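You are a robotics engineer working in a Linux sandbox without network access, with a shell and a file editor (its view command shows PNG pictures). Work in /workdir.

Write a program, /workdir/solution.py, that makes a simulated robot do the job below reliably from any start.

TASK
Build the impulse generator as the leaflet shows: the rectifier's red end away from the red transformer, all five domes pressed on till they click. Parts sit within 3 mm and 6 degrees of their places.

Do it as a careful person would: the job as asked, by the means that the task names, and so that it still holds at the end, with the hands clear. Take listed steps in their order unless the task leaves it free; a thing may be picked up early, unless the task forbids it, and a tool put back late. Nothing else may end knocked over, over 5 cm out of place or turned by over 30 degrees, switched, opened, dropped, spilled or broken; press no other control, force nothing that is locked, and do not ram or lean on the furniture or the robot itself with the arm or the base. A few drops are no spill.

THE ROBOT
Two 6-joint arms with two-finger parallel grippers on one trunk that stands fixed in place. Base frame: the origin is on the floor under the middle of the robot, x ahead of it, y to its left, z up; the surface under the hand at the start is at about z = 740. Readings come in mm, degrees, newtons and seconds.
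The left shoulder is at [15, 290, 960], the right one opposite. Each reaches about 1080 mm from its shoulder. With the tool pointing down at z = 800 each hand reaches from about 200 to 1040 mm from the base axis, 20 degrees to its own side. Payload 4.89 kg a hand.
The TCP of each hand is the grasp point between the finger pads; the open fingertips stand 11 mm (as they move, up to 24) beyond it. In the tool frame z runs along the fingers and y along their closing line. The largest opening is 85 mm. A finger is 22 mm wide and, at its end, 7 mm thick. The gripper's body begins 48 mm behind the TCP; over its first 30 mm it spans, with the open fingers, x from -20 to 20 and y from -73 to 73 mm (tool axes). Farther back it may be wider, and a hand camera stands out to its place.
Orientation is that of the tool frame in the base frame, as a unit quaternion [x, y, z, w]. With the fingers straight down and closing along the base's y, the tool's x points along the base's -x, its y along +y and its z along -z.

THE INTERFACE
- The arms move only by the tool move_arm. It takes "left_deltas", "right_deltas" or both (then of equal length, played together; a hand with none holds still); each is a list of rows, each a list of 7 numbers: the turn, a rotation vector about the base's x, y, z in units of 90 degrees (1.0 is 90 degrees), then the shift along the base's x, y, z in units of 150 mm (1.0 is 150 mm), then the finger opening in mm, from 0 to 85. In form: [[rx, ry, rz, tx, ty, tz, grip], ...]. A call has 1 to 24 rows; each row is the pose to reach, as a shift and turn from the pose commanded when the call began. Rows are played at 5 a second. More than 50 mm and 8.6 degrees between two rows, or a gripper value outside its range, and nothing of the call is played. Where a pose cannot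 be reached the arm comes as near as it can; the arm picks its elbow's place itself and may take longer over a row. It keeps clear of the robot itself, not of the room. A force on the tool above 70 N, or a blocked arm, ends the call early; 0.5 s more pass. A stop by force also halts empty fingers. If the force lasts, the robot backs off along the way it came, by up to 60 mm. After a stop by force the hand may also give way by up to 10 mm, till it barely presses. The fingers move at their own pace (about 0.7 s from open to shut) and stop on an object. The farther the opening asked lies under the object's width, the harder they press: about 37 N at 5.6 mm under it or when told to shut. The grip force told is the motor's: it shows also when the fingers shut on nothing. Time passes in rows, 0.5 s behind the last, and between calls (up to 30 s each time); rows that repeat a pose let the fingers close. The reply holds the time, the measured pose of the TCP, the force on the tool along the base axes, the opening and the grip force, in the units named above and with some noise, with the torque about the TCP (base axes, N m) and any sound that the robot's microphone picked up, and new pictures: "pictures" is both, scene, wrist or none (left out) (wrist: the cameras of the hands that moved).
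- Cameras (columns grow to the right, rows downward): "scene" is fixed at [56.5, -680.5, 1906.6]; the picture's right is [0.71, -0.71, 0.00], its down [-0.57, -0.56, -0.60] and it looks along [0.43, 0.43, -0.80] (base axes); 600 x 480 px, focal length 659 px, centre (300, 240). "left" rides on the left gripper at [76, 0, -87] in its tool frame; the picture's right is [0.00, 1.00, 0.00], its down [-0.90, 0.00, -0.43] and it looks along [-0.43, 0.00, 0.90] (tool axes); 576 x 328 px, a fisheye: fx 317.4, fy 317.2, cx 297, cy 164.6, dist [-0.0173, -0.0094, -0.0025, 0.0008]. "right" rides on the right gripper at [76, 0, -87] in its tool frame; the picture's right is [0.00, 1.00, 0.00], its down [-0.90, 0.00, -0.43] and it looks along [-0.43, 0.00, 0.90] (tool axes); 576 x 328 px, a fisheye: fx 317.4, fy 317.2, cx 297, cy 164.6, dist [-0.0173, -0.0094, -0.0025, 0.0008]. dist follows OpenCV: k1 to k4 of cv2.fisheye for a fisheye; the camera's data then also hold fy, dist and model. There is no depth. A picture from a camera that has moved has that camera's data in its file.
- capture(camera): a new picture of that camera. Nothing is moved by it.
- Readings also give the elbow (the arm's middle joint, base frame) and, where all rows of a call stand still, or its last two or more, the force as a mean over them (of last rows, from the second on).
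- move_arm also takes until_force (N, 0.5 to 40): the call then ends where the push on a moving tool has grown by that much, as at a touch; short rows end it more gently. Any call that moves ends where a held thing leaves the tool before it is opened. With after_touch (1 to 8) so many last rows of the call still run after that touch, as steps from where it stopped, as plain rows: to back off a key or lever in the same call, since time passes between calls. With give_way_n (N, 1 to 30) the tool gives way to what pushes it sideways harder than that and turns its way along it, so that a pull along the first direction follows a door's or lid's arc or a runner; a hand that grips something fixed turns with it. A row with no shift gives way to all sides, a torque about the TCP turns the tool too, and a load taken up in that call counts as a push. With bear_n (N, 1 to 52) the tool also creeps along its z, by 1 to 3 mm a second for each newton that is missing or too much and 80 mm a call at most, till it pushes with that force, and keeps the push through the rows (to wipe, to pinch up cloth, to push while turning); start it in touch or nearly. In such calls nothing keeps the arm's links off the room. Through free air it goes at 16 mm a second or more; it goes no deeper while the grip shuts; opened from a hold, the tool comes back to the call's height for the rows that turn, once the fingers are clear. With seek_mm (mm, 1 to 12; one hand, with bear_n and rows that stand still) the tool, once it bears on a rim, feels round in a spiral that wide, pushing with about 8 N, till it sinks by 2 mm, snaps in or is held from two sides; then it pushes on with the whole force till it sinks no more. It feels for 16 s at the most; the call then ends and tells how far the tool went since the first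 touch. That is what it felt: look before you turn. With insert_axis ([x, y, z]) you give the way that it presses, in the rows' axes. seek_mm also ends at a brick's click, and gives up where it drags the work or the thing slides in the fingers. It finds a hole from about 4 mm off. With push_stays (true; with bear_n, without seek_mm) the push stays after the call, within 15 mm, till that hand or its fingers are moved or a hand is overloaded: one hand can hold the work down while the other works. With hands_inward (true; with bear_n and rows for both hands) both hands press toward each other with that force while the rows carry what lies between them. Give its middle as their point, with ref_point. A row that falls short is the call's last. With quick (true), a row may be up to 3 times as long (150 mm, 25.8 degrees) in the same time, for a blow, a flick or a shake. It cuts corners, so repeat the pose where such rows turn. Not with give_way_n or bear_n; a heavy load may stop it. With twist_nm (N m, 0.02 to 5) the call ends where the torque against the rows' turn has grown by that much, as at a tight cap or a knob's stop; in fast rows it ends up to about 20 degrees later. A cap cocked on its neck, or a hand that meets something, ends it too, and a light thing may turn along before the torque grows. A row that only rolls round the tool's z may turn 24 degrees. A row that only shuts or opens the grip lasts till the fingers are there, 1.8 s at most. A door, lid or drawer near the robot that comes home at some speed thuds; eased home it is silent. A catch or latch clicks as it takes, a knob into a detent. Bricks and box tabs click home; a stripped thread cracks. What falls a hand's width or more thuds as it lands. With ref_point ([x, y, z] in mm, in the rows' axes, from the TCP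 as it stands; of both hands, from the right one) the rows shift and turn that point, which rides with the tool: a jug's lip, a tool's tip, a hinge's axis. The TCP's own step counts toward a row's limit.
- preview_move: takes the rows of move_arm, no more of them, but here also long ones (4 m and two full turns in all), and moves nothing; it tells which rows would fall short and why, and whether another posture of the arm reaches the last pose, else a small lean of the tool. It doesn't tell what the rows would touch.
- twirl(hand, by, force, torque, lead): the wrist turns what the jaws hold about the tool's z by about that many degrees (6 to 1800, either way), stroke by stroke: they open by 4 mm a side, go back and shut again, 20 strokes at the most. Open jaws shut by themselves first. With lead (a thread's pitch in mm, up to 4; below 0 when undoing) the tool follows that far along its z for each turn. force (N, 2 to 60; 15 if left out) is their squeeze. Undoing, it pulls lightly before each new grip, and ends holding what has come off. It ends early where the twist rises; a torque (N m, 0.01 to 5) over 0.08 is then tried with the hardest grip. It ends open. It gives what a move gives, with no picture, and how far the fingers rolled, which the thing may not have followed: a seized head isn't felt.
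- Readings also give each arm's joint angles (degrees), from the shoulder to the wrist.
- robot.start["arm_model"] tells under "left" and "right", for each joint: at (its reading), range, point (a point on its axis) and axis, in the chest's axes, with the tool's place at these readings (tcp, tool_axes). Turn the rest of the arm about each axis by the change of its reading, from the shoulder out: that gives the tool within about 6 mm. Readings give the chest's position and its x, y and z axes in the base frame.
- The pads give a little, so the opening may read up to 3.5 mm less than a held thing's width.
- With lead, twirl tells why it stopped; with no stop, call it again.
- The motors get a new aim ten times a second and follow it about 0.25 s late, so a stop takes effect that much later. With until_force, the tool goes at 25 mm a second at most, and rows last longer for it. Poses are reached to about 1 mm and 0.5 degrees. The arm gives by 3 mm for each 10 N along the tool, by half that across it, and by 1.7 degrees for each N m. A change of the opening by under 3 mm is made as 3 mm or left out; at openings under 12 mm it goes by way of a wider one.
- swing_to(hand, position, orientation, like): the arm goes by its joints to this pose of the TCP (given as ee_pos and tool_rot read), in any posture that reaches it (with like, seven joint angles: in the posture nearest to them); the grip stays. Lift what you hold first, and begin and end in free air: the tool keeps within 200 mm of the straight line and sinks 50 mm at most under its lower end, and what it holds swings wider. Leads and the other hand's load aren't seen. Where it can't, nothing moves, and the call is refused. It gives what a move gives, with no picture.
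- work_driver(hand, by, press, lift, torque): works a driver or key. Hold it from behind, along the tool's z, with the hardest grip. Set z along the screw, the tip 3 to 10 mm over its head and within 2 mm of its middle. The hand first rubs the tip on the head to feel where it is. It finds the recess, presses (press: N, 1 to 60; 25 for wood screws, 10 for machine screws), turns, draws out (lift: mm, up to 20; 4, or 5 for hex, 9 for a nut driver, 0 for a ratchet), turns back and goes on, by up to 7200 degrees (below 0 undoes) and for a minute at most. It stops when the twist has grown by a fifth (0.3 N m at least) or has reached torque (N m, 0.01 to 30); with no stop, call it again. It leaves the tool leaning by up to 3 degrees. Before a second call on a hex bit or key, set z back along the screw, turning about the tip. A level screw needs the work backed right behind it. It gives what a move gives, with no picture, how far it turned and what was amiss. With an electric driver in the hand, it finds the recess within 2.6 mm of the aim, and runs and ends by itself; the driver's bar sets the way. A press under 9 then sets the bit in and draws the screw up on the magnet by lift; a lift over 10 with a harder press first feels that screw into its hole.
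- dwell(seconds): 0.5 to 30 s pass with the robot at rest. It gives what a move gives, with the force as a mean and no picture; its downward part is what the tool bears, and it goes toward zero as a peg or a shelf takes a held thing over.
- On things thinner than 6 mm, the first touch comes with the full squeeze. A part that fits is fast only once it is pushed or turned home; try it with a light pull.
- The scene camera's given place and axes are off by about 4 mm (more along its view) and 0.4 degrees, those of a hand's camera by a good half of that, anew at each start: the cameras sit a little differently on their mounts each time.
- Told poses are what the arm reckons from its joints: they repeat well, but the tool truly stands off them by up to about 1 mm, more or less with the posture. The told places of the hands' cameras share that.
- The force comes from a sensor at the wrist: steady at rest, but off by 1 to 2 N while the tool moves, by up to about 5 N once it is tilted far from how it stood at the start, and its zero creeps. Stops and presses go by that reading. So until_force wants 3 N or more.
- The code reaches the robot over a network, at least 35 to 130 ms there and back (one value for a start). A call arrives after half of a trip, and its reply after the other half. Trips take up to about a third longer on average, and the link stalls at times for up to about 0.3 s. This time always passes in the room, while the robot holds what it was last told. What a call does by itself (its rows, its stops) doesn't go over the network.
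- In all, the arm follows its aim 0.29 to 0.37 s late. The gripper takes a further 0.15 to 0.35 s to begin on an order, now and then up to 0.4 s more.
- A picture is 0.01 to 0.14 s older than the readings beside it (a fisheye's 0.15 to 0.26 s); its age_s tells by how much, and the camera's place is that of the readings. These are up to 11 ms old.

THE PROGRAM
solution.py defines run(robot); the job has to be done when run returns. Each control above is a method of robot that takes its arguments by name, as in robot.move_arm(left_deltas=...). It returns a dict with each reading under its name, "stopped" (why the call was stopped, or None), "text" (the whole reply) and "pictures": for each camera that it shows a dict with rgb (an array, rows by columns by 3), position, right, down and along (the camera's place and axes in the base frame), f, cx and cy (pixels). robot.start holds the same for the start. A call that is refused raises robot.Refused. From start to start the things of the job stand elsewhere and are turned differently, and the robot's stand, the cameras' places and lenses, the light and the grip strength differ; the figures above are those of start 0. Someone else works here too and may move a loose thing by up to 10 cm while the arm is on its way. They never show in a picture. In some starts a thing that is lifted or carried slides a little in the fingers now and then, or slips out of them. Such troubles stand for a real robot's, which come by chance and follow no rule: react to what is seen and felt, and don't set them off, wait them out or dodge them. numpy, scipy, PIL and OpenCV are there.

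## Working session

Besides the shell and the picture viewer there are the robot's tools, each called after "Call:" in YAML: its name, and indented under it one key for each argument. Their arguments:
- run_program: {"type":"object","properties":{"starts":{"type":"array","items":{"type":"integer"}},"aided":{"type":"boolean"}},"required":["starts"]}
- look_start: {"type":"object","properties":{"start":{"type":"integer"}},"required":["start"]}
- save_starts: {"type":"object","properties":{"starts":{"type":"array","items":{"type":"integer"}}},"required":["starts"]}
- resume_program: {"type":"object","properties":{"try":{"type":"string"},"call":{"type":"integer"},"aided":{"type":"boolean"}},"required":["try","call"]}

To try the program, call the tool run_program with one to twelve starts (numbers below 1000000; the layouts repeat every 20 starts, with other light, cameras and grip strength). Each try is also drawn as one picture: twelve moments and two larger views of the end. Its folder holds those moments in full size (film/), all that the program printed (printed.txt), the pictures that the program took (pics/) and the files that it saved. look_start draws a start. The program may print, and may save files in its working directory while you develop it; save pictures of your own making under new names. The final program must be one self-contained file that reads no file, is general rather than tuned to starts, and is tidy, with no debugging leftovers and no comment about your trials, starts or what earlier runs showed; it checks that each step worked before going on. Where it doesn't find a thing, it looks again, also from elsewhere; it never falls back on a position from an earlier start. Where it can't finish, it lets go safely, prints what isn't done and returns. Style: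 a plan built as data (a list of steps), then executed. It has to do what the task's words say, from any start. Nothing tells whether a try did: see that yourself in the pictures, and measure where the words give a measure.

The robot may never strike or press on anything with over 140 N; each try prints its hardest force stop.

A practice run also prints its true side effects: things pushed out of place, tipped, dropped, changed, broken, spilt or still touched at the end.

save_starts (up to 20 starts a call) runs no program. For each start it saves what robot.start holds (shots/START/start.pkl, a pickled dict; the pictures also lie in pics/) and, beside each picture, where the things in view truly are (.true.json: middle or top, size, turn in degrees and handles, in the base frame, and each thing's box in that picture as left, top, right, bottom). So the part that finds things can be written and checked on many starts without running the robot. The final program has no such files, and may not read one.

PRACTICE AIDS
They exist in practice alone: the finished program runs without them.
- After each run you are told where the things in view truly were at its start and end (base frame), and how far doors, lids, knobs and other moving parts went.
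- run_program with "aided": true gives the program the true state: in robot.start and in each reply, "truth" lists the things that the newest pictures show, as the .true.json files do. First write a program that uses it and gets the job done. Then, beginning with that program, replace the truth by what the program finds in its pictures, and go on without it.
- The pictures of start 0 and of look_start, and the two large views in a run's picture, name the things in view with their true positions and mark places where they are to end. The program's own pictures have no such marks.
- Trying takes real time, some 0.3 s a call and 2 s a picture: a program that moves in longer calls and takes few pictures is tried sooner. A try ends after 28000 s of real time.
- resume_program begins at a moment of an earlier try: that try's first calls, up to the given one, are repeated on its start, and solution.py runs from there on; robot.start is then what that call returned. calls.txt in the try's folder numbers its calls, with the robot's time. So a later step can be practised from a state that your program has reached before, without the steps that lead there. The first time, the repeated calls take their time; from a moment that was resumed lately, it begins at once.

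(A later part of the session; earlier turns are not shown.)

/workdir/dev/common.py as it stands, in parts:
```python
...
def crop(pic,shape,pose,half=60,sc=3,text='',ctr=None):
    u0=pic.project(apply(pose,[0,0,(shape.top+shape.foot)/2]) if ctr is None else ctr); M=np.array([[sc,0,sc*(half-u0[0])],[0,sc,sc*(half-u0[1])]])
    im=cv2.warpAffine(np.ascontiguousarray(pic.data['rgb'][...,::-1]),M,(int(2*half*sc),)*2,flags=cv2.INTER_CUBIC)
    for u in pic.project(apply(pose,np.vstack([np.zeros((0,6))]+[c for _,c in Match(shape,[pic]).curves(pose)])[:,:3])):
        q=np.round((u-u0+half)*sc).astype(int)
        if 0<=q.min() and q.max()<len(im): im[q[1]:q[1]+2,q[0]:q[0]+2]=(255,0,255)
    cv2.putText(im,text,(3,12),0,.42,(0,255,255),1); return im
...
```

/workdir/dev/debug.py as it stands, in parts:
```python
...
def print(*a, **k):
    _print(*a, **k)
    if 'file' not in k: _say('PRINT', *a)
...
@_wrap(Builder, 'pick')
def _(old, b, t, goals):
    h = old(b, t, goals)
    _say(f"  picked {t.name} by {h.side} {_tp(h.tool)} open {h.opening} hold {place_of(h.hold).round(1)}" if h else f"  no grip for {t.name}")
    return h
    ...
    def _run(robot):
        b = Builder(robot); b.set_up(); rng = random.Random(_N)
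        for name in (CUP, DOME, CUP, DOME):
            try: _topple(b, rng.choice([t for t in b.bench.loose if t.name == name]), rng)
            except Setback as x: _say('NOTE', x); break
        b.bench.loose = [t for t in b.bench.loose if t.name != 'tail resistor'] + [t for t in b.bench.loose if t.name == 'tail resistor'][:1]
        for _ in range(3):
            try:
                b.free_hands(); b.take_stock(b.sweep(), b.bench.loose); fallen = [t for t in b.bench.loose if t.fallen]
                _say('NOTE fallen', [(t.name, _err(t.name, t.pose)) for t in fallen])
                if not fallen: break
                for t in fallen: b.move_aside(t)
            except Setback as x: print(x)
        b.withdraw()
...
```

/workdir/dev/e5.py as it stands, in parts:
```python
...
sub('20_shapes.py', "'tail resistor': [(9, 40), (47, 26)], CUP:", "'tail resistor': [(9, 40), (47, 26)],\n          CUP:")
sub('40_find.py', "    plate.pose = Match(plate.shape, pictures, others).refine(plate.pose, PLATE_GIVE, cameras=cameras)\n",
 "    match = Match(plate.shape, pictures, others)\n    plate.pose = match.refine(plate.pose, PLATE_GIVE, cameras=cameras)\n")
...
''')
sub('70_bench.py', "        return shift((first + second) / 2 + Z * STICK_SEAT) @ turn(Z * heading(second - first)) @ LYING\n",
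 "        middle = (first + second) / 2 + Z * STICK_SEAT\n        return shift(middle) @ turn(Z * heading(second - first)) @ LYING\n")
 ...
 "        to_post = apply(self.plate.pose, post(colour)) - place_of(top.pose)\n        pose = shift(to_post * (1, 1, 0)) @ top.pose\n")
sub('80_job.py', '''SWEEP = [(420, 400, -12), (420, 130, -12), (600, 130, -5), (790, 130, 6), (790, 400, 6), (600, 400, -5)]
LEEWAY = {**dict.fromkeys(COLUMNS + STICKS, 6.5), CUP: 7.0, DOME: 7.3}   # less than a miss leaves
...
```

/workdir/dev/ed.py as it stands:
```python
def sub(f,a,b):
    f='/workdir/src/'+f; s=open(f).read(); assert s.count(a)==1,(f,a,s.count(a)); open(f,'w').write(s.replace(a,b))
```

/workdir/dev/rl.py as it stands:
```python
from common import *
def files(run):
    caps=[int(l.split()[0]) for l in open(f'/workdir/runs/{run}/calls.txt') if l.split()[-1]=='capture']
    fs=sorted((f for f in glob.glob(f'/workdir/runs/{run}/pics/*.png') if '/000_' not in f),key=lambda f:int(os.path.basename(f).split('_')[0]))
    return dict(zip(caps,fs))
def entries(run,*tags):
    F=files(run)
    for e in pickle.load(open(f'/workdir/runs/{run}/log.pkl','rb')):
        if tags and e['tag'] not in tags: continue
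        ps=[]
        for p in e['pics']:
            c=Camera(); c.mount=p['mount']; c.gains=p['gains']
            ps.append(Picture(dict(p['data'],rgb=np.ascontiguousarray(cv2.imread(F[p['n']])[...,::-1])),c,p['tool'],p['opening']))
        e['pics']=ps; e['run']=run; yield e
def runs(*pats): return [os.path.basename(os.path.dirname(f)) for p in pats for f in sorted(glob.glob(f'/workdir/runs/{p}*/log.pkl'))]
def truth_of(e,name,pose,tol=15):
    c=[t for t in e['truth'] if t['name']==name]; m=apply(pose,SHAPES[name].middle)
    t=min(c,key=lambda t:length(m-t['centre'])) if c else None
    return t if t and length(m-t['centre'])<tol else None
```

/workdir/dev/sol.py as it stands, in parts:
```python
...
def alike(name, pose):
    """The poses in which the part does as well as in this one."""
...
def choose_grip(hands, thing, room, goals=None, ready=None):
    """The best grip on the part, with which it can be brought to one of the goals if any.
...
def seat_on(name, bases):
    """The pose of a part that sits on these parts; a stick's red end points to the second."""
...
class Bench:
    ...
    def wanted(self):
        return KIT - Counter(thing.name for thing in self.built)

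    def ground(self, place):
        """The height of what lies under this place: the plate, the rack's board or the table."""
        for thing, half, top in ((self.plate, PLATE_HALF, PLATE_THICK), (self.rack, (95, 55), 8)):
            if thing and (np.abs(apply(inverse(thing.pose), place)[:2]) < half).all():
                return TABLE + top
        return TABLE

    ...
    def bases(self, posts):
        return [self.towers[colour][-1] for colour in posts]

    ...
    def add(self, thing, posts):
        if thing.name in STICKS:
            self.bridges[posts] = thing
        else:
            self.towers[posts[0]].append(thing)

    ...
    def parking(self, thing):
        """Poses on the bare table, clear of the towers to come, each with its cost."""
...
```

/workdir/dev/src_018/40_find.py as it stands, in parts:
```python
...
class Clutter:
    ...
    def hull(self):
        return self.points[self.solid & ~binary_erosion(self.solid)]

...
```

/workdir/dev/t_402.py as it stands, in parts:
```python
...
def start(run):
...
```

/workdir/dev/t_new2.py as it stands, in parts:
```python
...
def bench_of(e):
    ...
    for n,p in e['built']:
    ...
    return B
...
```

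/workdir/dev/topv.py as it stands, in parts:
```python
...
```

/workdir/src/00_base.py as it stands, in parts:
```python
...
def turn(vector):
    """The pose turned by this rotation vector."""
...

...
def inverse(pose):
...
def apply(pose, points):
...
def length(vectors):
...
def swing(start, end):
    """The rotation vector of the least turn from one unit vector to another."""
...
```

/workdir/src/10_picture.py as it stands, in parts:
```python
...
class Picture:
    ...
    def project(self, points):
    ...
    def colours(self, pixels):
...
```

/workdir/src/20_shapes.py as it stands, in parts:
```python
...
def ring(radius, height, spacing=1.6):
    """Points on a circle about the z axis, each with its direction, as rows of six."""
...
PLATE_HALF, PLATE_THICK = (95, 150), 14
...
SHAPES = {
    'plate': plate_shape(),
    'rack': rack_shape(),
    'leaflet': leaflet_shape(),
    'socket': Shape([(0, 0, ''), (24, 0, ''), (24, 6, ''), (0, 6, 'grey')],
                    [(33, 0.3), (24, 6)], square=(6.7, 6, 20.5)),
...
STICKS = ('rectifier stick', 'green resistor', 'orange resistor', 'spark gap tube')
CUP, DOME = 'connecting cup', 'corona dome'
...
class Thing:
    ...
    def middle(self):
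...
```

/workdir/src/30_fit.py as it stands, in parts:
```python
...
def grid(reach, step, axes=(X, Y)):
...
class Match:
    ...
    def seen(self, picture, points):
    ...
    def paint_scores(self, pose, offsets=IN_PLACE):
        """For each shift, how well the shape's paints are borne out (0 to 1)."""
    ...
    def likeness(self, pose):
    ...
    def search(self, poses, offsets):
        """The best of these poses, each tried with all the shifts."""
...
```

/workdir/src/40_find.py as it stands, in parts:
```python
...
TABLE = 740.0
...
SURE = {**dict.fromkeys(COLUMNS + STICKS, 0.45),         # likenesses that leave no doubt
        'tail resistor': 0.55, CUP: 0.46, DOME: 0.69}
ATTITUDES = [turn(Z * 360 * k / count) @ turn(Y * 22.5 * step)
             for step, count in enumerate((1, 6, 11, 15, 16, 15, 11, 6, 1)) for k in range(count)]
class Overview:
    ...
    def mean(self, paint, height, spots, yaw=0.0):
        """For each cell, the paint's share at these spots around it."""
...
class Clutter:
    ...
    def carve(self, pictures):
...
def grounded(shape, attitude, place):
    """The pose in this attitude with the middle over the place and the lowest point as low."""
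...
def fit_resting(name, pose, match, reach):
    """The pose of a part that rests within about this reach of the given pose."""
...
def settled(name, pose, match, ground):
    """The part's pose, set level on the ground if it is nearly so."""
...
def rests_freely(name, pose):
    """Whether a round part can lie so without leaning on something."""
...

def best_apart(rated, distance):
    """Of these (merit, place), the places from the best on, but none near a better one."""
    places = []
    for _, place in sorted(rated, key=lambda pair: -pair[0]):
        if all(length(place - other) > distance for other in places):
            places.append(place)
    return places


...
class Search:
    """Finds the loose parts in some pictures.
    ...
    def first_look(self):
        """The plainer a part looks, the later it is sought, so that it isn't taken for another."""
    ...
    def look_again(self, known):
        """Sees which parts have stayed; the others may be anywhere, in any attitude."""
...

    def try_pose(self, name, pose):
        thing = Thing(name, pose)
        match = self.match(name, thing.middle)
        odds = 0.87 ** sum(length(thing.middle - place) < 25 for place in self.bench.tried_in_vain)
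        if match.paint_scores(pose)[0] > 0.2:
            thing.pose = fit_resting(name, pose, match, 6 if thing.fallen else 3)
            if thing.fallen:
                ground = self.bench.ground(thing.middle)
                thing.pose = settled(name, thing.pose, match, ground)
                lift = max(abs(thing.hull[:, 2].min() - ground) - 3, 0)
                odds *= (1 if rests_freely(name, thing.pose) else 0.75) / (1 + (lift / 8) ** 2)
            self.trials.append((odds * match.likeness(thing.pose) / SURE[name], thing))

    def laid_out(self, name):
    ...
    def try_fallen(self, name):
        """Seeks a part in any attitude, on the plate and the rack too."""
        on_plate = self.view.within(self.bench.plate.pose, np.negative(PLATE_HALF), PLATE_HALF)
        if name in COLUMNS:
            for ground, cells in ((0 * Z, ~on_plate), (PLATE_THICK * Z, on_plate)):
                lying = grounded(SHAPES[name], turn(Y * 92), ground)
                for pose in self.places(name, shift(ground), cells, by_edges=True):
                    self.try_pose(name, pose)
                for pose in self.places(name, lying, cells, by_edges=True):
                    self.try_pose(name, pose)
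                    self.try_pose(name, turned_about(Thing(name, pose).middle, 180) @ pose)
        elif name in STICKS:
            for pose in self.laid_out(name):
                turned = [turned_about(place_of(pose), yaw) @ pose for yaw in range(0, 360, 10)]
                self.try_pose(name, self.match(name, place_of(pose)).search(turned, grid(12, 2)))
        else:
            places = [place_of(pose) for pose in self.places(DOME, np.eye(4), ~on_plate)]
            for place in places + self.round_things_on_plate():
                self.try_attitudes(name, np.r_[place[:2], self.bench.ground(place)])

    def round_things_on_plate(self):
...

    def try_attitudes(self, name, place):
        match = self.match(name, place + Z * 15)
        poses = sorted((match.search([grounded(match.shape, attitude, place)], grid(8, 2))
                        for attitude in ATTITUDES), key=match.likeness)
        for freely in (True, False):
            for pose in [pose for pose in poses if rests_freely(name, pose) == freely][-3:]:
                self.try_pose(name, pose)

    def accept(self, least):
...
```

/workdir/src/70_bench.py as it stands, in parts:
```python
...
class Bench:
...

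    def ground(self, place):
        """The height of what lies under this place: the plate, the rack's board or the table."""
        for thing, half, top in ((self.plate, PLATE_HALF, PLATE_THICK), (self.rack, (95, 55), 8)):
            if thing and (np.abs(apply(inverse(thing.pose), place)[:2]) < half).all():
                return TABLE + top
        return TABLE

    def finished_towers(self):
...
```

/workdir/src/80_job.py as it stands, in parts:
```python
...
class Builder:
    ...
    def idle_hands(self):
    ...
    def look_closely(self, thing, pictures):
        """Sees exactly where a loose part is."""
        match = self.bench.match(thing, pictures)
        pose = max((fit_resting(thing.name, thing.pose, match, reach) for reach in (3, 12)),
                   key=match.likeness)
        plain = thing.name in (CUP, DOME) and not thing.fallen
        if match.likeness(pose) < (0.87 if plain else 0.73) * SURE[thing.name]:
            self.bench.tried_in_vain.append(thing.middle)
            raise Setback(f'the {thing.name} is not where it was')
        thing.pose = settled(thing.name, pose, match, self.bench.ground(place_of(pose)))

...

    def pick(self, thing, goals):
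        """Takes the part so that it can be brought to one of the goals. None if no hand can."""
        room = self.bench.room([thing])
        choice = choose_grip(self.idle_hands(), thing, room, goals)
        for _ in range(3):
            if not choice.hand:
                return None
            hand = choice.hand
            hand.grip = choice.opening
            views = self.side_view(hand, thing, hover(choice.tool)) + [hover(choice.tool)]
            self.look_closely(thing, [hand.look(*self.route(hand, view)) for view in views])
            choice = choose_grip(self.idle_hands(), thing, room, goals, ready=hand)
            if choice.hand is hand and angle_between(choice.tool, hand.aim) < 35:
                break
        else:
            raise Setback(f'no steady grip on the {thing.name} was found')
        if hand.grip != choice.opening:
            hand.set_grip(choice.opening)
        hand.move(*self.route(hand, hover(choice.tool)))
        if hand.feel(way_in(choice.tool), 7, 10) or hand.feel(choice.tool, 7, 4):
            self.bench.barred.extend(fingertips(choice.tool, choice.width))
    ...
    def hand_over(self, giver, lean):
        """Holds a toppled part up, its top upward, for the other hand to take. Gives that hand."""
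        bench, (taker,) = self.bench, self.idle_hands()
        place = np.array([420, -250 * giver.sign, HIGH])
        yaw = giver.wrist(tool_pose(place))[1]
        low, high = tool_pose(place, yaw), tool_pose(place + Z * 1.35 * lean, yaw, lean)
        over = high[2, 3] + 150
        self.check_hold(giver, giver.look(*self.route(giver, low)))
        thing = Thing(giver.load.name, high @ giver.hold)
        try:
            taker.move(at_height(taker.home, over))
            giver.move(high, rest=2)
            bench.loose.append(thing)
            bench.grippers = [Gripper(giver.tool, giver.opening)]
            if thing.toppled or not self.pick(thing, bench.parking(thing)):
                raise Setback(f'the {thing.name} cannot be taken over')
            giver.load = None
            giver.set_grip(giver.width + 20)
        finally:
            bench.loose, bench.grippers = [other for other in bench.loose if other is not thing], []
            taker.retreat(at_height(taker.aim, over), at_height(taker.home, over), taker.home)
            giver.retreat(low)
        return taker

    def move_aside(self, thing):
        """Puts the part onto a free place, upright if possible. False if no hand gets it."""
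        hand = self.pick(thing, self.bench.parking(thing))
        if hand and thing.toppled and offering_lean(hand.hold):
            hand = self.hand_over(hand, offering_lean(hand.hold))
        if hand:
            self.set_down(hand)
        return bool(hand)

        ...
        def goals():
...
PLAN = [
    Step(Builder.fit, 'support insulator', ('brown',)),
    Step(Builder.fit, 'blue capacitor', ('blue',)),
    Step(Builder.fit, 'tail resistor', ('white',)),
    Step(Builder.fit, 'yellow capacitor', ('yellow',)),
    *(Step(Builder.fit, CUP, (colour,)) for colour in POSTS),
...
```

```bash
cd /workdir/dev; python - <<'E'
from ed import sub
sub('40_find.py','''def best_apart(rated, distance):''','''def sole_up(pose):
    return pose[2, 2] < -0.5


def wrong_way_up(pose, match):
    """Whether near pictures belie a dome's pose: its sole has a dark hole, its cap has none."""
    top = Thing(DOME, pose).middle + Z * 12
    spots, verdicts = top + grid(10, 1)[:, None], set()
    for picture in match.pictures:
        if match.seen(picture, top + ring(12, 0, 6)[:, :3]).all():
            inner, outer = (picture.colours(picture.project(spots + ring(radius, 0)[:, :3])).mean(2)
                            for radius in (1.2, 7))
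            verdicts.add((inner.mean(1) < 0.67 * outer.min(1)).any())
    return verdicts == {not sole_up(pose)}


def best_apart(rated, distance):''')
sub('40_find.py','''                self.try_attitudes(name, np.r_[place[:2], self.bench.ground(place)])
''','''                self.try_attitudes(name, place, ATTITUDES)
''')
sub('40_find.py','''    def try_attitudes(self, name, place):
        match = self.match(name, place + Z * 15)
        poses = sorted((match.search([grounded(match.shape, attitude, place)], grid(8, 2))
                        for attitude in ATTITUDES), key=match.likeness)
        for freely in (True, False):
            for pose in [pose for pose in poses if rests_freely(name, pose) == freely][-3:]:
                self.try_pose(name, pose)
''','''    def try_attitudes(self, name, place, attitudes):
        place = np.r_[place[:2], self.bench.ground(place)]
        match = self.match(name, place + Z * 15)
        poses = sorted((match.search([grounded(match.shape, attitude, place)], grid(8, 2))
                        for attitude in attitudes), key=match.likeness)
        for freely in (True, False):
            for pose in [pose for pose in poses if rests_freely(name, pose) == freely][-3:]:
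                self.try_pose(name, pose)

    def other_way_up(self, thing):
        """The part's likeliest pose with its other side up."""
        self.try_attitudes(thing.name, thing.middle, [attitude for attitude in ATTITUDES
                                                      if sole_up(attitude) != sole_up(thing.pose)])
        return max(self.trials, key=lambda trial: trial[0], default=(0, thing))[1].pose
''')
sub('80_job.py','''        plain = thing.name in (CUP, DOME) and not thing.fallen
''','''        if thing.name == DOME and wrong_way_up(pose, match):
            pose = Search(pictures, self.bench).other_way_up(Thing(DOME, pose))
        plain = thing.name in (CUP, DOME) and not thing.fallen
''')
sub('80_job.py','''    def pick(self, thing, goals):
        """Takes the part so that it can be brought to one of the goals. None if no hand can."""
        room = self.bench.room([thing])
        choice = choose_grip(self.idle_hands(), thing, room, goals)
''','''    def pick(self, thing, goals=None):
        """Takes the part for one of the goals, or else for a free place. None if no hand can."""
        def choose(ready=None):
            return choose_grip(self.idle_hands(), thing, self.bench.room([thing]),
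                               goals or self.bench.parking(thing), ready)

        choice = choose()
''')
sub('80_job.py','''            choice = choose_grip(self.idle_hands(), thing, room, goals, ready=hand)
''','''            choice = choose(ready=hand)
''')
sub('80_job.py','self.pick(thing, bench.parking(thing))','self.pick(thing)')
sub('80_job.py','self.pick(thing, self.bench.parking(thing))','self.pick(thing)')
E
sed -i 's/^def _(old, b, t, goals):/def _(old, b, t, goals=None):/' debug.py
cat mk.sh; cd ..; bash dev/mk.sh final; python dev/lint.py; awk 'length>100' src/*.py; cd dev
cat > t_432e.py <<'E'
from t_402 import *
import time
b,B,P,fs,mk=start('028_start432'); ims=[]
for st in PLAN[:-2]:
    if st.action is Builder.fit: B.add(Thing(st.part,seat_on(st.part,B.bases(st.posts))),st.posts)
N={int(os.path.basename(f).split('_')[0]):f for f in fs}; S=SHAPES[DOME]
tilt=lambda p: round(length(swing(Z,p[:3,2])))
for ns,xy,a in (((608,610),(624,-154),165),((608,610),(628,-156),0),((630,632),(540,-250),180),((630,632),(540,-250),0),((676,678),(626,267),0),((676,678),(626,267),180)):
    ps=[mk(N[n]) for n in ns]
    for p in ps: p.opening=66
    t=Thing(DOME,grounded(S,turn(Y*a),np.r_[xy,TABLE])); B.loose=[t]; t0=time.time()
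    try: b.look_closely(t,ps)
    except Setback as x: print(x)
    print(ns,a,'->',tilt(t.pose),t.middle.round(1),round(t.hull[:,2].min(),1),B.match(t,ps).likeness(t.pose).round(2),'%.1fs'%(time.time()-t0))
    t0=time.time(); g=B.parking(t); t1=time.time(); c=choose_grip(b.hands,t,B.room([t]),g); print('    park %.1fs'%(t1-t0),c.cost,c.hand and c.hand.side)
    c=choose_grip(b.hands,t,B.room([t]),[(0.,p) for p in alike(DOME,seat_on(DOME,B.bases(['yellow'])))]); print('    seat',c.cost,c.hand and c.hand.side)
    ims.append(np.vstack([crop(p,S,t.pose,48,2,f'{p.n} {a}') for p in ps]))
cv2.imwrite('/workdir/pics/m.png',np.hstack(ims))
E
python t_432e.py
```

```text
#!/bin/bash
cd /workdir; cat src/*.py > solution.py; [ "$1" = final ] || cat dev/debug.py >> solution.py
python -c "import ast;ast.parse(open('solution.py').read())" && python -m pyflakes solution.py 2>/dev/null | grep -v "redefinition of unused '_'"; true
unused globals set()
unused methods set()
unused attrs set()
unused in hides {'eye'}
(608, 610) 165 -> 0 [ 625.7 -151.1  752. ] 740.0 0.65 2.3s
    park 0.0s 30.0 None
    seat 30.0 None
(608, 610) 0 -> 0 [ 623.7 -149.9  752. ] 740.0 0.68 0.2s
    park 0.0s 30.0 None
    seat 30.0 None
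(630, 632) 180 -> 0 [ 540.4 -252.8  752. ] 740.0 0.74 2.2s
    park 0.0s 0.12022315799168265 right
    seat 0.1563525458731525 right
(630, 632) 0 -> 0 [ 540.5 -252.9  752. ] 740.0 0.74 0.2s
    park 0.1s 0.12023696358506768 right
    seat 0.1563455541690439 right
(676, 678) 0 -> 179 [623.2 268.1 751.7] 739.7 0.89 1.5s
    park 0.0s 2.7645644243012644 left
    seat 30.0 None
(676, 678) 180 -> 179 [623.3 268.1 751.7] 739.8 0.89 0.7s
    park 0.1s 2.7753767324859795 left
    seat 30.0 None
```

View /workdir/pics/m.png

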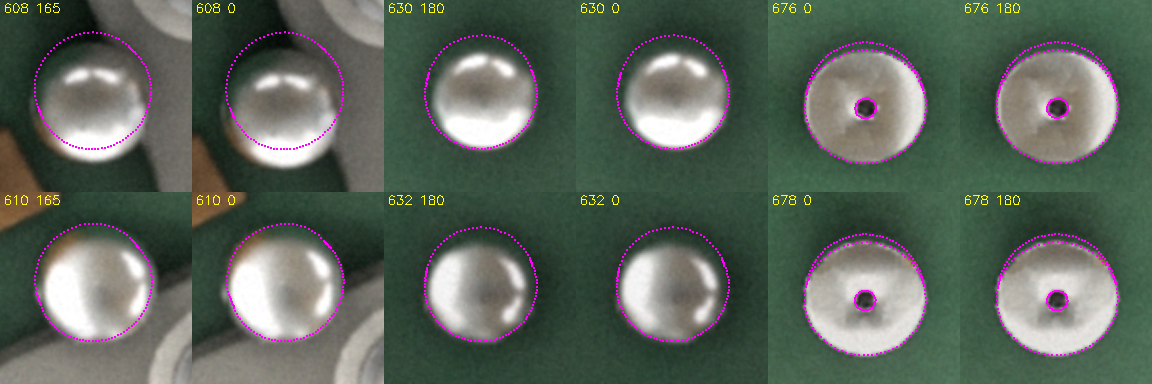

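```bash
cd /workdir; sed -n 1,95p src/60_plan.py; cat src/50_hand.py; cd dev; cat > t_432f.py <<'E'
from t_402 import *
import time
b,B,P,fs,mk=start('028_start432'); ims=[]
for st in PLAN[:-2]:
    if st.action is Builder.fit: B.add(Thing(st.part,seat_on(st.part,B.bases(st.posts))),st.posts)
N={int(os.path.basename(f).split('_')[0]):f for f in fs}; S=SHAPES[DOME]
tilt=lambda p: round(length(swing(Z,p[:3,2])))
ps=[mk(N[n]) for n in (608,610)]
for p in ps: p.opening=66
t=Thing(DOME,grounded(S,turn(Y*170),np.r_[625.5,-155,TABLE])); B.loose=[]
s=Search(ps,B); s.other_way_up(t)
for merit,t in sorted(s.trials,key=lambda t:-t[0]):
    c=choose_grip(b.hands,t,B.room([t]),B.parking(t)); loc=apply(inverse(B.plate.pose),t.hull); low=loc[loc[:,2]<-1]
    print(round(merit,2),tilt(t.pose),(inverse(B.plate.pose)@t.pose)[:3,2].round(2),t.middle.round(1),round(t.hull[:,2].min(),1),B.match(t,ps).likeness(t.pose).round(2),'into plate',(low[:,1].max()+150).round(1),'grip',round(c.cost,2),c.hand and (c.hand.side,c.opening))
    ims.append(np.vstack([crop(p,S,t.pose,48,2,f'{p.n} {tilt(t.pose)}') for p in ps]))
cv2.imwrite('/workdir/pics/m.png',np.hstack(ims))
E
python t_432f.py
```

```text
# ------------------------------------------------------------------ choosing grips and ways

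CORNERS = np.array(list(itertools.product((0, 1), repeat=3)))
TILE = 10.0


def way_in(tool):
    """The pose from which the open fingers slide round a part: up, but along the pads."""
    return shift(20 * unit(Z - tool[2, 1] * tool[:3, 1])) @ tool


def hover(tool):
    """The pose over a grip from which the camera sees the part well."""
    return at_height(way_in(tool), max(TABLE + 145, tool[2, 3] + 65))


def fingertips(tool, width):
    return apply(tool, [(0, side * (width / 2 + 6), fingertip(width)) for side in (-1, 1)])


class Room:
    """What a hand has to keep clear of, and places that the fingertips have failed to get to."""

    def __init__(self, hulls, barred=()):
        self.points, self.barred = np.vstack(hulls), barred
        self.tree, self.columns = cKDTree(self.points), np.ascontiguousarray(self.points.T)

    def gap(self, hand, tool, opening, closed=None, axial=1.0):
        """The room left round the hand and the wrist, up to 25 mm.

        Room ahead of the fingers counts axial times, since heights are known better.
        """
        boxes = np.concatenate([finger_boxes(opening, closed), BODY_BOXES])
        low, high = boxes[:, 0], boxes[:, 1]
        lowest = apply(tool, low[:, None] + CORNERS * (high - low)[:, None])[..., 2].min()
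        if lowest < TABLE + 1:
            return lowest - TABLE - 1
        local = np.float32(tool[:3, :3].T @ (self.columns - tool[:3, 3:]))
        low, high = np.float32([low, high + 0.75 * Z])[..., None]
        local = local.compress(((local > low.min(0) - 25) & (local < high.max(0) + 25)).all(0), 1)
        beyond = np.maximum(low - local, local - high)
        x, y, z = np.maximum(beyond, 0).swapaxes(0, 1)
        gaps = np.sqrt(x * x + y * y + (axial * z) ** 2) + np.minimum(beyond.max(1), 0)
        joints, _ = hand.wrist(tool)
        forearm = joints[2] + 250 * unit(hand.shoulder + 100 * Z - joints[2])
        links = np.linspace(joints, np.vstack([joints[1:], forearm]), 6).reshape(-1, 3)
        arm_gap = self.tree.query(links, distance_upper_bound=80)[0].min() - 55
        return min(gaps.min(initial=25), arm_gap)

    def load_gap(self, thing):
        return self.tree.query(thing.hull[::3], distance_upper_bound=40)[0].min()

    def entry(self, hand, tool, width, leeway=0.0):
        """The cost of bringing the fingers round a part here, and the opening for that."""
        best, tool = (math.inf, None), shift(Z * leeway) @ tool
        risk = 4 * sum(length(fingertips(tool, width) - place).min() < 18 for place in self.barred)
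        for slack in (2.5, 4.5, 7.0):
            opening, gap = width + 2 * slack, 1.5 * slack
            for pose in (tool, way_in(tool), between(way_in(tool), hover(tool), 0.4), hover(tool)):
                gap = min(gap, self.gap(hand, pose, opening, width, axial=8) + leeway)
                if gap < 1:
                    return best
            best = min(best, (risk + 10 / min(gap, 10) - 1, opening), key=lambda option: option[0])
            if gap < 1.5 * slack:
                break
        return best

    def lets_pass(self, hand, pose):
        if hand.strain(pose) == math.inf or self.gap(hand, pose, max(hand.opening, hand.grip)) < 8:
            return False
        return not hand.load or self.load_gap(Thing(hand.load.name, pose @ hand.hold)) > 10

    def route(self, hand, goal):
        """The poses by which the hand gets to the goal, up, across and down, if it can."""
        start = hand.aim
        if length((place_of(goal) - place_of(start))[:2]) < 70:
            if all(self.lets_pass(hand, between(start, goal, k / 10)) for k in range(1, 11)):
                return [goal]
        for height, back in itertools.product((CRUISE, HIGH + 40), (0, 90, 180, 300)):
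            first, last = (at_height(pose, max(height, pose[2, 3])) for pose in (start, goal))
            drawn = [shift(-X * np.clip(pose[0, 3] - 400, 0, back)) @ pose
                     for pose in (first, last)]
            poses = [first, *(drawn if back else ()), last]
            if all(self.lets_pass(hand, between(a, b, share)) for a, b in zip(poses, poses[1:])
                   for share in np.linspace(0, 1, 15)[1:-1]):
                return poses + [goal]
        return []

    def admits(self, hand, tool, opening, margin):
        """Whether the hand can get to this pose and has the margin of room there."""
        return (full_strain(hand, tool) < math.inf and self.gap(hand, tool, opening) > margin
                and bool(self.route(hand, tool)))


def height_map(points, low, high, floor):
# ------------------------------------------------------------------ the hands

CRUISE = TABLE + 215        # a load at this height clears everything but the leaflet
HIGH = TABLE + 310          # and the hand at this height clears that too


class Hand:
    """One arm, moved by absolute poses of its tool."""

    def __init__(self, robot, side):
        self.robot, self.side, self.camera = robot, side, Camera()
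        self.sign = 1 if side == 'left' else -1
        self.home = tool_pose((430, 480 * self.sign, HIGH))
        self.reply, self.heard, self.grip = robot.start, '', 85.0
        self.aim = self.tool
        self.load = self.hold = self.width = None   # the part in the fingers, its pose and width
        model = robot.start['arm_model'][side]
        chest = shift(robot.start['chest position'])
        chest[:3, :3] = np.transpose(robot.start['chest axes'])
        points, axes = apply(chest, model['point']), np.array(model['axis']) @ chest[:3, :3].T
        self.shoulder = points[0]
        self.stretch = sum(length(np.cross(points[b] - points[a], axes[1]))
                           for a, b in ((1, 3), (3, 4)))
        self.sidestep = (points[5] - points[0]) @ axes[1]
        self.wrist_link = abs((points[6] - points[5]) @ axes[5])
        self.tool_link = abs((apply(chest, model['tcp']) - points[5]) @ axes[6])

    def reading(self, name):
        return np.array(self.reply[f'{self.side}_{name}'], float)

    @property
    def tool(self):
        pose = shift(self.reading('ee_pos'))
        pose[:3, :3] = Rotation.from_quat(self.reading('tool_rot')).as_matrix()
        return pose

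    @property
    def opening(self):
        return float(self.reading('grip_width'))

    @property
    def holding(self):
        """Whether the load still keeps the fingers apart."""
        return bool(self.load) and self.opening > self.width - 5

    def wrist(self, tool):
        """The wrist's three joints, from the tool back, and the way that the arm points."""
        outer = place_of(tool) - self.tool_link * tool[:3, 2]
        ahead = outer - self.shoulder
        aside = np.clip(self.sidestep / length(ahead[:2]), -1, 1)
        way = heading(ahead) - math.degrees(math.asin(aside))
        across = turn(Z * way)[:3, 1]
        inner = outer - self.wrist_link * unit(cross(tool[:3, 2], across))
        return np.array([outer, inner, inner - self.sidestep * across]), way

    def strain(self, tool):
        """How awkward this pose is for the arm: 0 at best, infinite out of reach."""
        joints, way = self.wrist(tool)
        spare = self.stretch - length(joints[2] - self.shoulder)
        yaw, off = yaw_and_swing(tool)
        if (not 14 < spare < 590 or max(abs(yaw), abs(yaw - way)) > 155 or length(off) > 55
                or tool[1, 3] * self.sign < -270):
            return math.inf
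        return (length(off) / 20) ** 2 + ((yaw - way) / 110) ** 2 + 10 / spare

    def within_reach(self, tool):
        """The pose, drawn toward the shoulder as far as it has to be."""
        back = unit((self.shoulder - place_of(tool)) * (1, 1, 0))
        poses = (shift(back * distance) @ tool for distance in range(0, 400, 15))
        return next((pose for pose in poses if self.strain(pose) < math.inf), self.home)

    def play(self, poses, **options):
        """One call through these poses. False if it ended early or fell short."""
        start = self.aim
        rows = np.array([[*rotation_vector(pose @ inverse(start)) / 90,
                          *(place_of(pose) - place_of(start)) / 150, self.grip] for pose in poses])
        try:
            self.reply = self.robot.move_arm(**{f'{self.side}_deltas': rows.tolist()}, **options)
        except self.robot.Refused as reason:
            raise Setback(f'a move was refused: {reason}') from reason
        text = self.reply['text']
        self.heard += ''.join(line for line in text.splitlines() if line.startswith('heard'))
        done = not self.reply['stopped'] and 'out of reach' not in text
        if done:
            self.aim = poses[-1]
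        elif 'lies on the row' in text:
            way = place_of(poses[-1]) - place_of(start)
            gone = (place_of(self.tool) - place_of(start)) @ way / max(way @ way, 1e-6)
            self.aim = between(start, poses[-1], gone)
        else:
            self.aim = self.tool
        return done

    def move(self, *goals, rest=0):
        """Goes through free air in straight legs that begin and end gently."""
        poses = []
        for start, goal in zip((self.aim, *goals), goals):
            rows = max(length(place_of(goal) - place_of(start)) / 45, turn_between(start, goal) / 8)
            ramp = [0.25, 0.6] if rows > 1.7 else [0.5] if rows > 0.3 else []
            shares = np.cumsum(ramp + [1] * math.ceil(max(rows - 2 * sum(ramp), 0.1)) + ramp[::-1])
            poses += [between(start, goal, share) for share in shares / shares[-1] if rows > 0.003]
        poses += [goals[-1]] * rest
        for first in range(0, len(poses), 24):
            if not self.play(poses[first:first + 24]):
                raise Setback(f'the {self.side} arm was stopped: {self.reply["stopped"]}')

    def retreat(self, *goals):
        """Like move, but it goes on after one stop, as when the load is lost on the way."""
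        try:
            self.move(*goals)
        except Setback:
            self.move(*goals)

    def feel(self, goal, force, step):
        """Goes slowly toward the goal till something is touched. True if it was."""
        rows = min(math.ceil(length(place_of(goal) - place_of(self.aim)) / step + 0.01), 24)
        return not self.play([between(self.aim, goal, (k + 1) / rows) for k in range(rows)],
                             until_force=force)

        self.grip = float(opening)
        self.play([self.aim] * 4)

    def look(self, *goals):
        """Goes by these poses, comes to rest and takes a picture."""
        self.move(*goals, rest=2)
        astray = length(place_of(self.tool) - place_of(self.aim)) > 1.2
        self.aim = between(self.aim, self.tool, 1.0 if astray else 0.4)
        data = self.robot.capture(camera=self.side)['pictures'][self.side]
        return Picture(data, self.camera, self.tool, self.opening)


0.99 0 [0. 0. 1.] [ 623.7 -149.8  752. ] 740.0 0.68 into plate 11.3 grip 30.0 None
0.93 18 [-0.04  0.3   0.95] [ 625.3 -151.9  760.2] 742.3 0.85 into plate 7.4 grip 30.0 None
0.92 20 [0.16 0.3  0.94] [ 626.3 -152.3  761. ] 742.5 0.84 into plate 7.0 grip 30.0 None
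0.84 50 [0.6  0.47 0.64] [ 629.5 -150.5  758.9] 735.1 0.81 into plate 7.7 grip 30.0 None
```

View /workdir/pics/m.png

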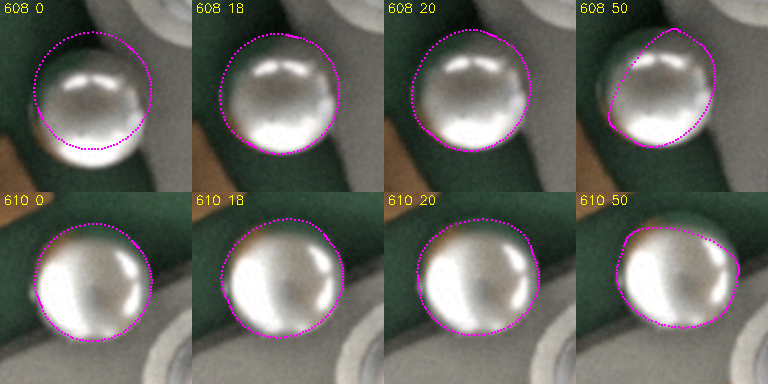

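```bash
cd /workdir/dev; grep -n "ground(" ../src/*.py; python - <<'E'
from ed import sub
sub('70_bench.py','''    def ground(self, place):
        """The height of what lies under this place: the plate, the rack's board or the table."""
        for thing, half, top in ((self.plate, PLATE_HALF, PLATE_THICK), (self.rack, (95, 55), 8)):
            if thing and (np.abs(apply(inverse(thing.pose), place)[:2]) < half).all():
                return TABLE + top
        return TABLE
''','''    def ground(self, places, inset=0.0):
        """The height of what lies under each place: the plate, the rack's board or the table."""
        boards = (self.plate, PLATE_HALF, PLATE_THICK), (self.rack, (95, 55), 8)
        return TABLE + sum(
            top * (np.abs(apply(inverse(board.pose), places)[..., :2]) + inset < half).all(-1)
            for board, half, top in boards if board)
''')
sub('40_find.py','''    def try_pose(self, name, pose):
        thing = Thing(name, pose)
        match = self.match(name, thing.middle)
        odds = 0.87 ** sum(length(thing.middle - place) < 25 for place in self.bench.tried_in_vain)
        if match.paint_scores(pose)[0] > 0.2:
            thing.pose = fit_resting(name, pose, match, 6 if thing.fallen else 3)
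            if thing.fallen:
                ground = self.bench.ground(thing.middle)
                thing.pose = settled(name, thing.pose, match, ground)
                lift = max(abs(thing.hull[:, 2].min() - ground) - 3, 0)
                odds *= (1 if rests_freely(name, thing.pose) else 0.75) / (1 + (lift / 8) ** 2)
            self.trials.append((odds * match.likeness(thing.pose) / SURE[name], thing))
''','''    def merit(self, thing, match):
        """It is less where a round part would lean, float or sink in, and after a try in vain."""
        odds = 0.87 ** sum(length(thing.middle - place) < 25 for place in self.bench.tried_in_vain)
        if thing.name not in STICKS:
            lift = max(abs((thing.hull[:, 2] - self.bench.ground(thing.hull, 4)).min()) - 3, 0)
            odds *= (1 if rests_freely(thing.name, thing.pose) else 0.75) / (1 + (lift / 8) ** 2)
        return odds * match.likeness(thing.pose) / SURE[thing.name]

    def try_pose(self, name, pose):
        thing = Thing(name, pose)
        match = self.match(name, thing.middle)
        if match.paint_scores(pose)[0] > 0.2:
            thing.pose = fit_resting(name, pose, match, 6 if thing.fallen else 3)
            if thing.fallen:
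                thing.pose = settled(name, thing.pose, match, self.bench.ground(thing.middle))
            self.trials.append((self.merit(thing, match), thing))
''')
sub('40_find.py','''                        for attitude in attitudes), key=match.likeness)
''','''                        for attitude in attitudes),
                       key=lambda pose: self.merit(Thing(name, pose), match))
''')
E
cd ..; bash dev/mk.sh final; awk 'length>100' src/*.py; cd dev; python t_432f.py
```

```text
../src/40_find.py:352:                ground = self.bench.ground(thing.middle)
../src/40_find.py:402:        place = np.r_[place[:2], self.bench.ground(place)]
../src/70_bench.py:53:    def ground(self, place):
../src/80_job.py:159:        thing.pose = settled(thing.name, pose, match, self.bench.ground(place_of(pose)))
0.94 29 [ 0.12 -0.47  0.88] [ 626.  -156.9  761.1] 740.5 0.87 into plate -2.5 grip 2.06 ('right', 56.0)
0.94 28 [ 0.12 -0.46  0.88] [ 626.  -156.9  761.1] 740.5 0.87 into plate -2.1 grip 2.01 ('right', 56.0)
0.46 50 [0.6  0.47 0.64] [ 629.5 -150.5  758.9] 735.1 0.81 into plate 7.7 grip 30.0 None
0.34 0 [0. 0. 1.] [ 623.7 -149.8  752. ] 740.0 0.68 into plate 11.3 grip 30.0 None
```

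```bash
cd /workdir/dev; ls ../runs/028_start433; cat common.py | head -20; cat > t_reg.py <<'E'
from t_new2 import *
import sys
tilt=lambda p: round(length(swing(Z,p[:3,2])))
for run in runs('023')[int(sys.argv[1])::2]:
    for i,e in enumerate(entries(run,'stock')):
        if i==0: first=e
        if i>4: break
        B=bench_of(e); B.clutter.carve(first['pics']); B.clutter.carve(e['pics'])
        S=Search(e['pics'],B); S.first_look() if not e['known'] else S.look_again([Thing(*x) for x in e['known']])
        S.accept(.72); old=[Thing(*x) for x in e['loose']]
        same=lambda a,b: a.name==b.name and length(a.middle-b.middle)<3
        d=lambda t:(t.name[:6],t.middle.round().tolist(),tilt(t.pose),[round(m,2) for m,u in S.trials if u is t])
        print(run,i,len(S.found),len(old),B.wanted.total(),'new',[d(t) for t in S.found if not any(same(t,o) for o in old)],'gone',[d(t) for t in old if not any(same(t,o) for o in S.found)],flush=True)
E
(python t_reg.py 0 > /tmp/r0.txt 2>&1 &  python t_reg.py 1 > /tmp/r1.txt 2>&1; wait); cat /tmp/r0.txt /tmp/r1.txt
```

```text
calls.txt
film
film.png
pics
printed.txt
solution.py
import sys,glob,pickle,os,time,types
import numpy as np, cv2
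src=''.join(open(f).read() for f in sorted(glob.glob('/workdir/src/*.py')))
if open('/workdir/dev/sol.py').read()!=src: open('/workdir/dev/sol.py','w').write(src)
os.environ['OMP_NUM_THREADS']='1'; cv2.setNumThreads(1); np.set_printoptions(suppress=True,linewidth=200)
sys.path.insert(0,'/workdir/dev')
from sol import *
def load(s,calib=True):
    f=[x for x in glob.glob(f'/workdir/runs/00[678]_start{s}/data.pkl')][0]
    d=pickle.load(open(f,'rb')); cams={k:Camera() for k in('left','right')}
    for e in d['log']: e['pic']=Picture(e['data'],cams[e['side']],e['tool'],e['opening'])
    for k,c in cams.items(): c.balance([e['pic'] for e in d['log'] if e['side']==k and e['tag']=='survey'])
    d['cams']=cams; d['survey']=[e['pic'] for e in d['log'] if e['tag']=='survey']
    if calib:
        c=pickle.load(open('/workdir/dev/calib.pkl','rb'))[s]
        d['plate']=c['plate']
        for k in cams: cams[k].mount=c[k]
    return d
def true_pose(t):
    c=np.array(t['centre'],float)
Still running in the background as job /tmp/bash_jobs.1000/13f8f14e1dc2 (pid 7510).
```

```bash
cat /tmp/r0.txt /tmp/r1.txt
```

```text
023_start303 0 18 18 18 new [] gone []
023_start309 0 18 18 18 new [] gone []
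023_start309 1 18 18 18 new [] gone []
023_start312 0 18 18 18 new [] gone []
023_start312 1 17 17 17 new [] gone []
023_start312 2 7 7 7 new [] gone []
023_start312 3 4 4 4 new [('corona', [719.0, 56.0, 766.0], 0, [np.float64(0.93)])] gone [('corona', [710.0, 60.0, 766.0], 0, [])]
023_start312 4 1 1 1 new [('corona', [720.0, 56.0, 766.0], 0, [np.float64(0.99)])] gone [('corona', [720.0, -42.0, 766.0], 0, [])]
023_start314 0 18 18 18 new [] gone []
023_start314 1 11 11 11 new [] gone []
023_start314 2 9 9 9 new [] gone []
023_start308 0 18 18 18 new [] gone []
023_start308 1 12 12 12 new [] gone []
023_start308 2 2 2 2 new [] gone []
023_start311 0 18 18 18 new [('corona', [465.0, 30.0, 752.0], 0, [np.float64(0.91)])] gone [('corona', [462.0, 31.0, 752.0], 0, [])]
023_start311 1 12 12 12 new [] gone []
023_start311 2 11 11 11 new [] gone []
023_start311 3 4 4 4 new [] gone []
023_start311 4 3 3 3 new [] gone []
023_start313 0 18 18 18 new [] gone []
023_start313 1 17 17 17 new [] gone []
```

```bash
tail -2 /tmp/r1.txt; cd /workdir/dev; sed -i '/^for ns,xy in/,$d' t_432d.py; sed -i 's/\[:14\]/[:8]/' t_432d.py; python t_432d.py & python t_432e.py > /tmp/e.txt; wait; cat /tmp/e.txt
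```

```text
023_start313 1 17 17 17 new [] gone []
023_start316 0 18 18 18 new [] gone []
1.15 [ 579.  -375.3  752. ] 0 740.0 [0.  0.  0.2]
1.12 [ 735.3 -342.8  752. ] 0 740.0 [0.  0.  0.2]
1.01 [ 624.4 -153.3  749.7] 160 736.8 [0.71 0.52 0.98]
1.0 [ 623.2 -158.   754.5] 170 742.4 [0.69 0.5  0.95]
0.8 [719.5  57.9 766. ] 0 754.0 [0.55 0.32 0.95]
0.76 [595.9 123.5 766. ] 0 754.0 [0.52 0.28 1.  ]
0.72 [ 630.7 -158.3  757.1] 50 733.3 [0.81 0.66 0.99]
0.71 [596.5  76.5 766. ] 0 754.0 [0.49 0.24 0.99]

1.14 [ 579.  -375.3  752. ] 0 740.0 [0.  0.  0.2]
1.11 [ 735.6 -342.8  752. ] 0 740.0 [0.  0.  0.2]
0.95 [ 621.5 -153.8  755.2] 157 742.0 [0.65 0.45 0.94]
0.95 [ 621.7 -152.8  756. ] 155 742.6 [0.65 0.45 0.95]
0.82 [710.9  61.4 766. ] 0 754.0 [0.57 0.34 0.93]
0.81 [595.9 123.3 766. ] 0 754.0 [0.56 0.31 1.  ]
0.78 [595.5  83.7 766. ] 0 754.0 [0.54 0.29 1.  ]
0.76 [ 627.3 -160.3  760.2] 57 736.0 [0.71 0.51 0.98]

(608, 610) 165 -> 29 [ 626. -157.  761.] 740.3 0.87 3.0s
    park 0.0s 2.0663574597070067 right
    seat 2.605670428474965 right
(608, 610) 0 -> 0 [ 623.7 -149.9  752. ] 740.0 0.68 0.2s
    park 0.0s 30.0 None
    seat 30.0 None
(630, 632) 180 -> 0 [ 540.4 -252.8  752. ] 740.0 0.74 3.0s
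    park 0.1s 0.12022315799168265 right
    seat 0.1563525458731525 right
(630, 632) 0 -> 0 [ 540.5 -252.9  752. ] 740.0 0.74 0.2s
    park 0.0s 0.12023696358506768 right
    seat 0.1563455541690439 right
(676, 678) 0 -> 179 [623.2 268.1 751.7] 739.7 0.89 3.3s
    park 0.1s 2.7645644243012644 left
    seat 30.0 None
(676, 678) 180 -> 179 [623.3 268.1 751.7] 739.8 0.89 0.4s
    park 0.0s 2.7753767324859795 left
    seat 30.0 None
```

```bash
cd /workdir; sed -i 's/for name in (CUP, DOME, CUP, DOME):/for name in (DOME, CUP, DOME, DOME):/' dev/debug.py; bash dev/mk.sh
```

```text
(no output)
```

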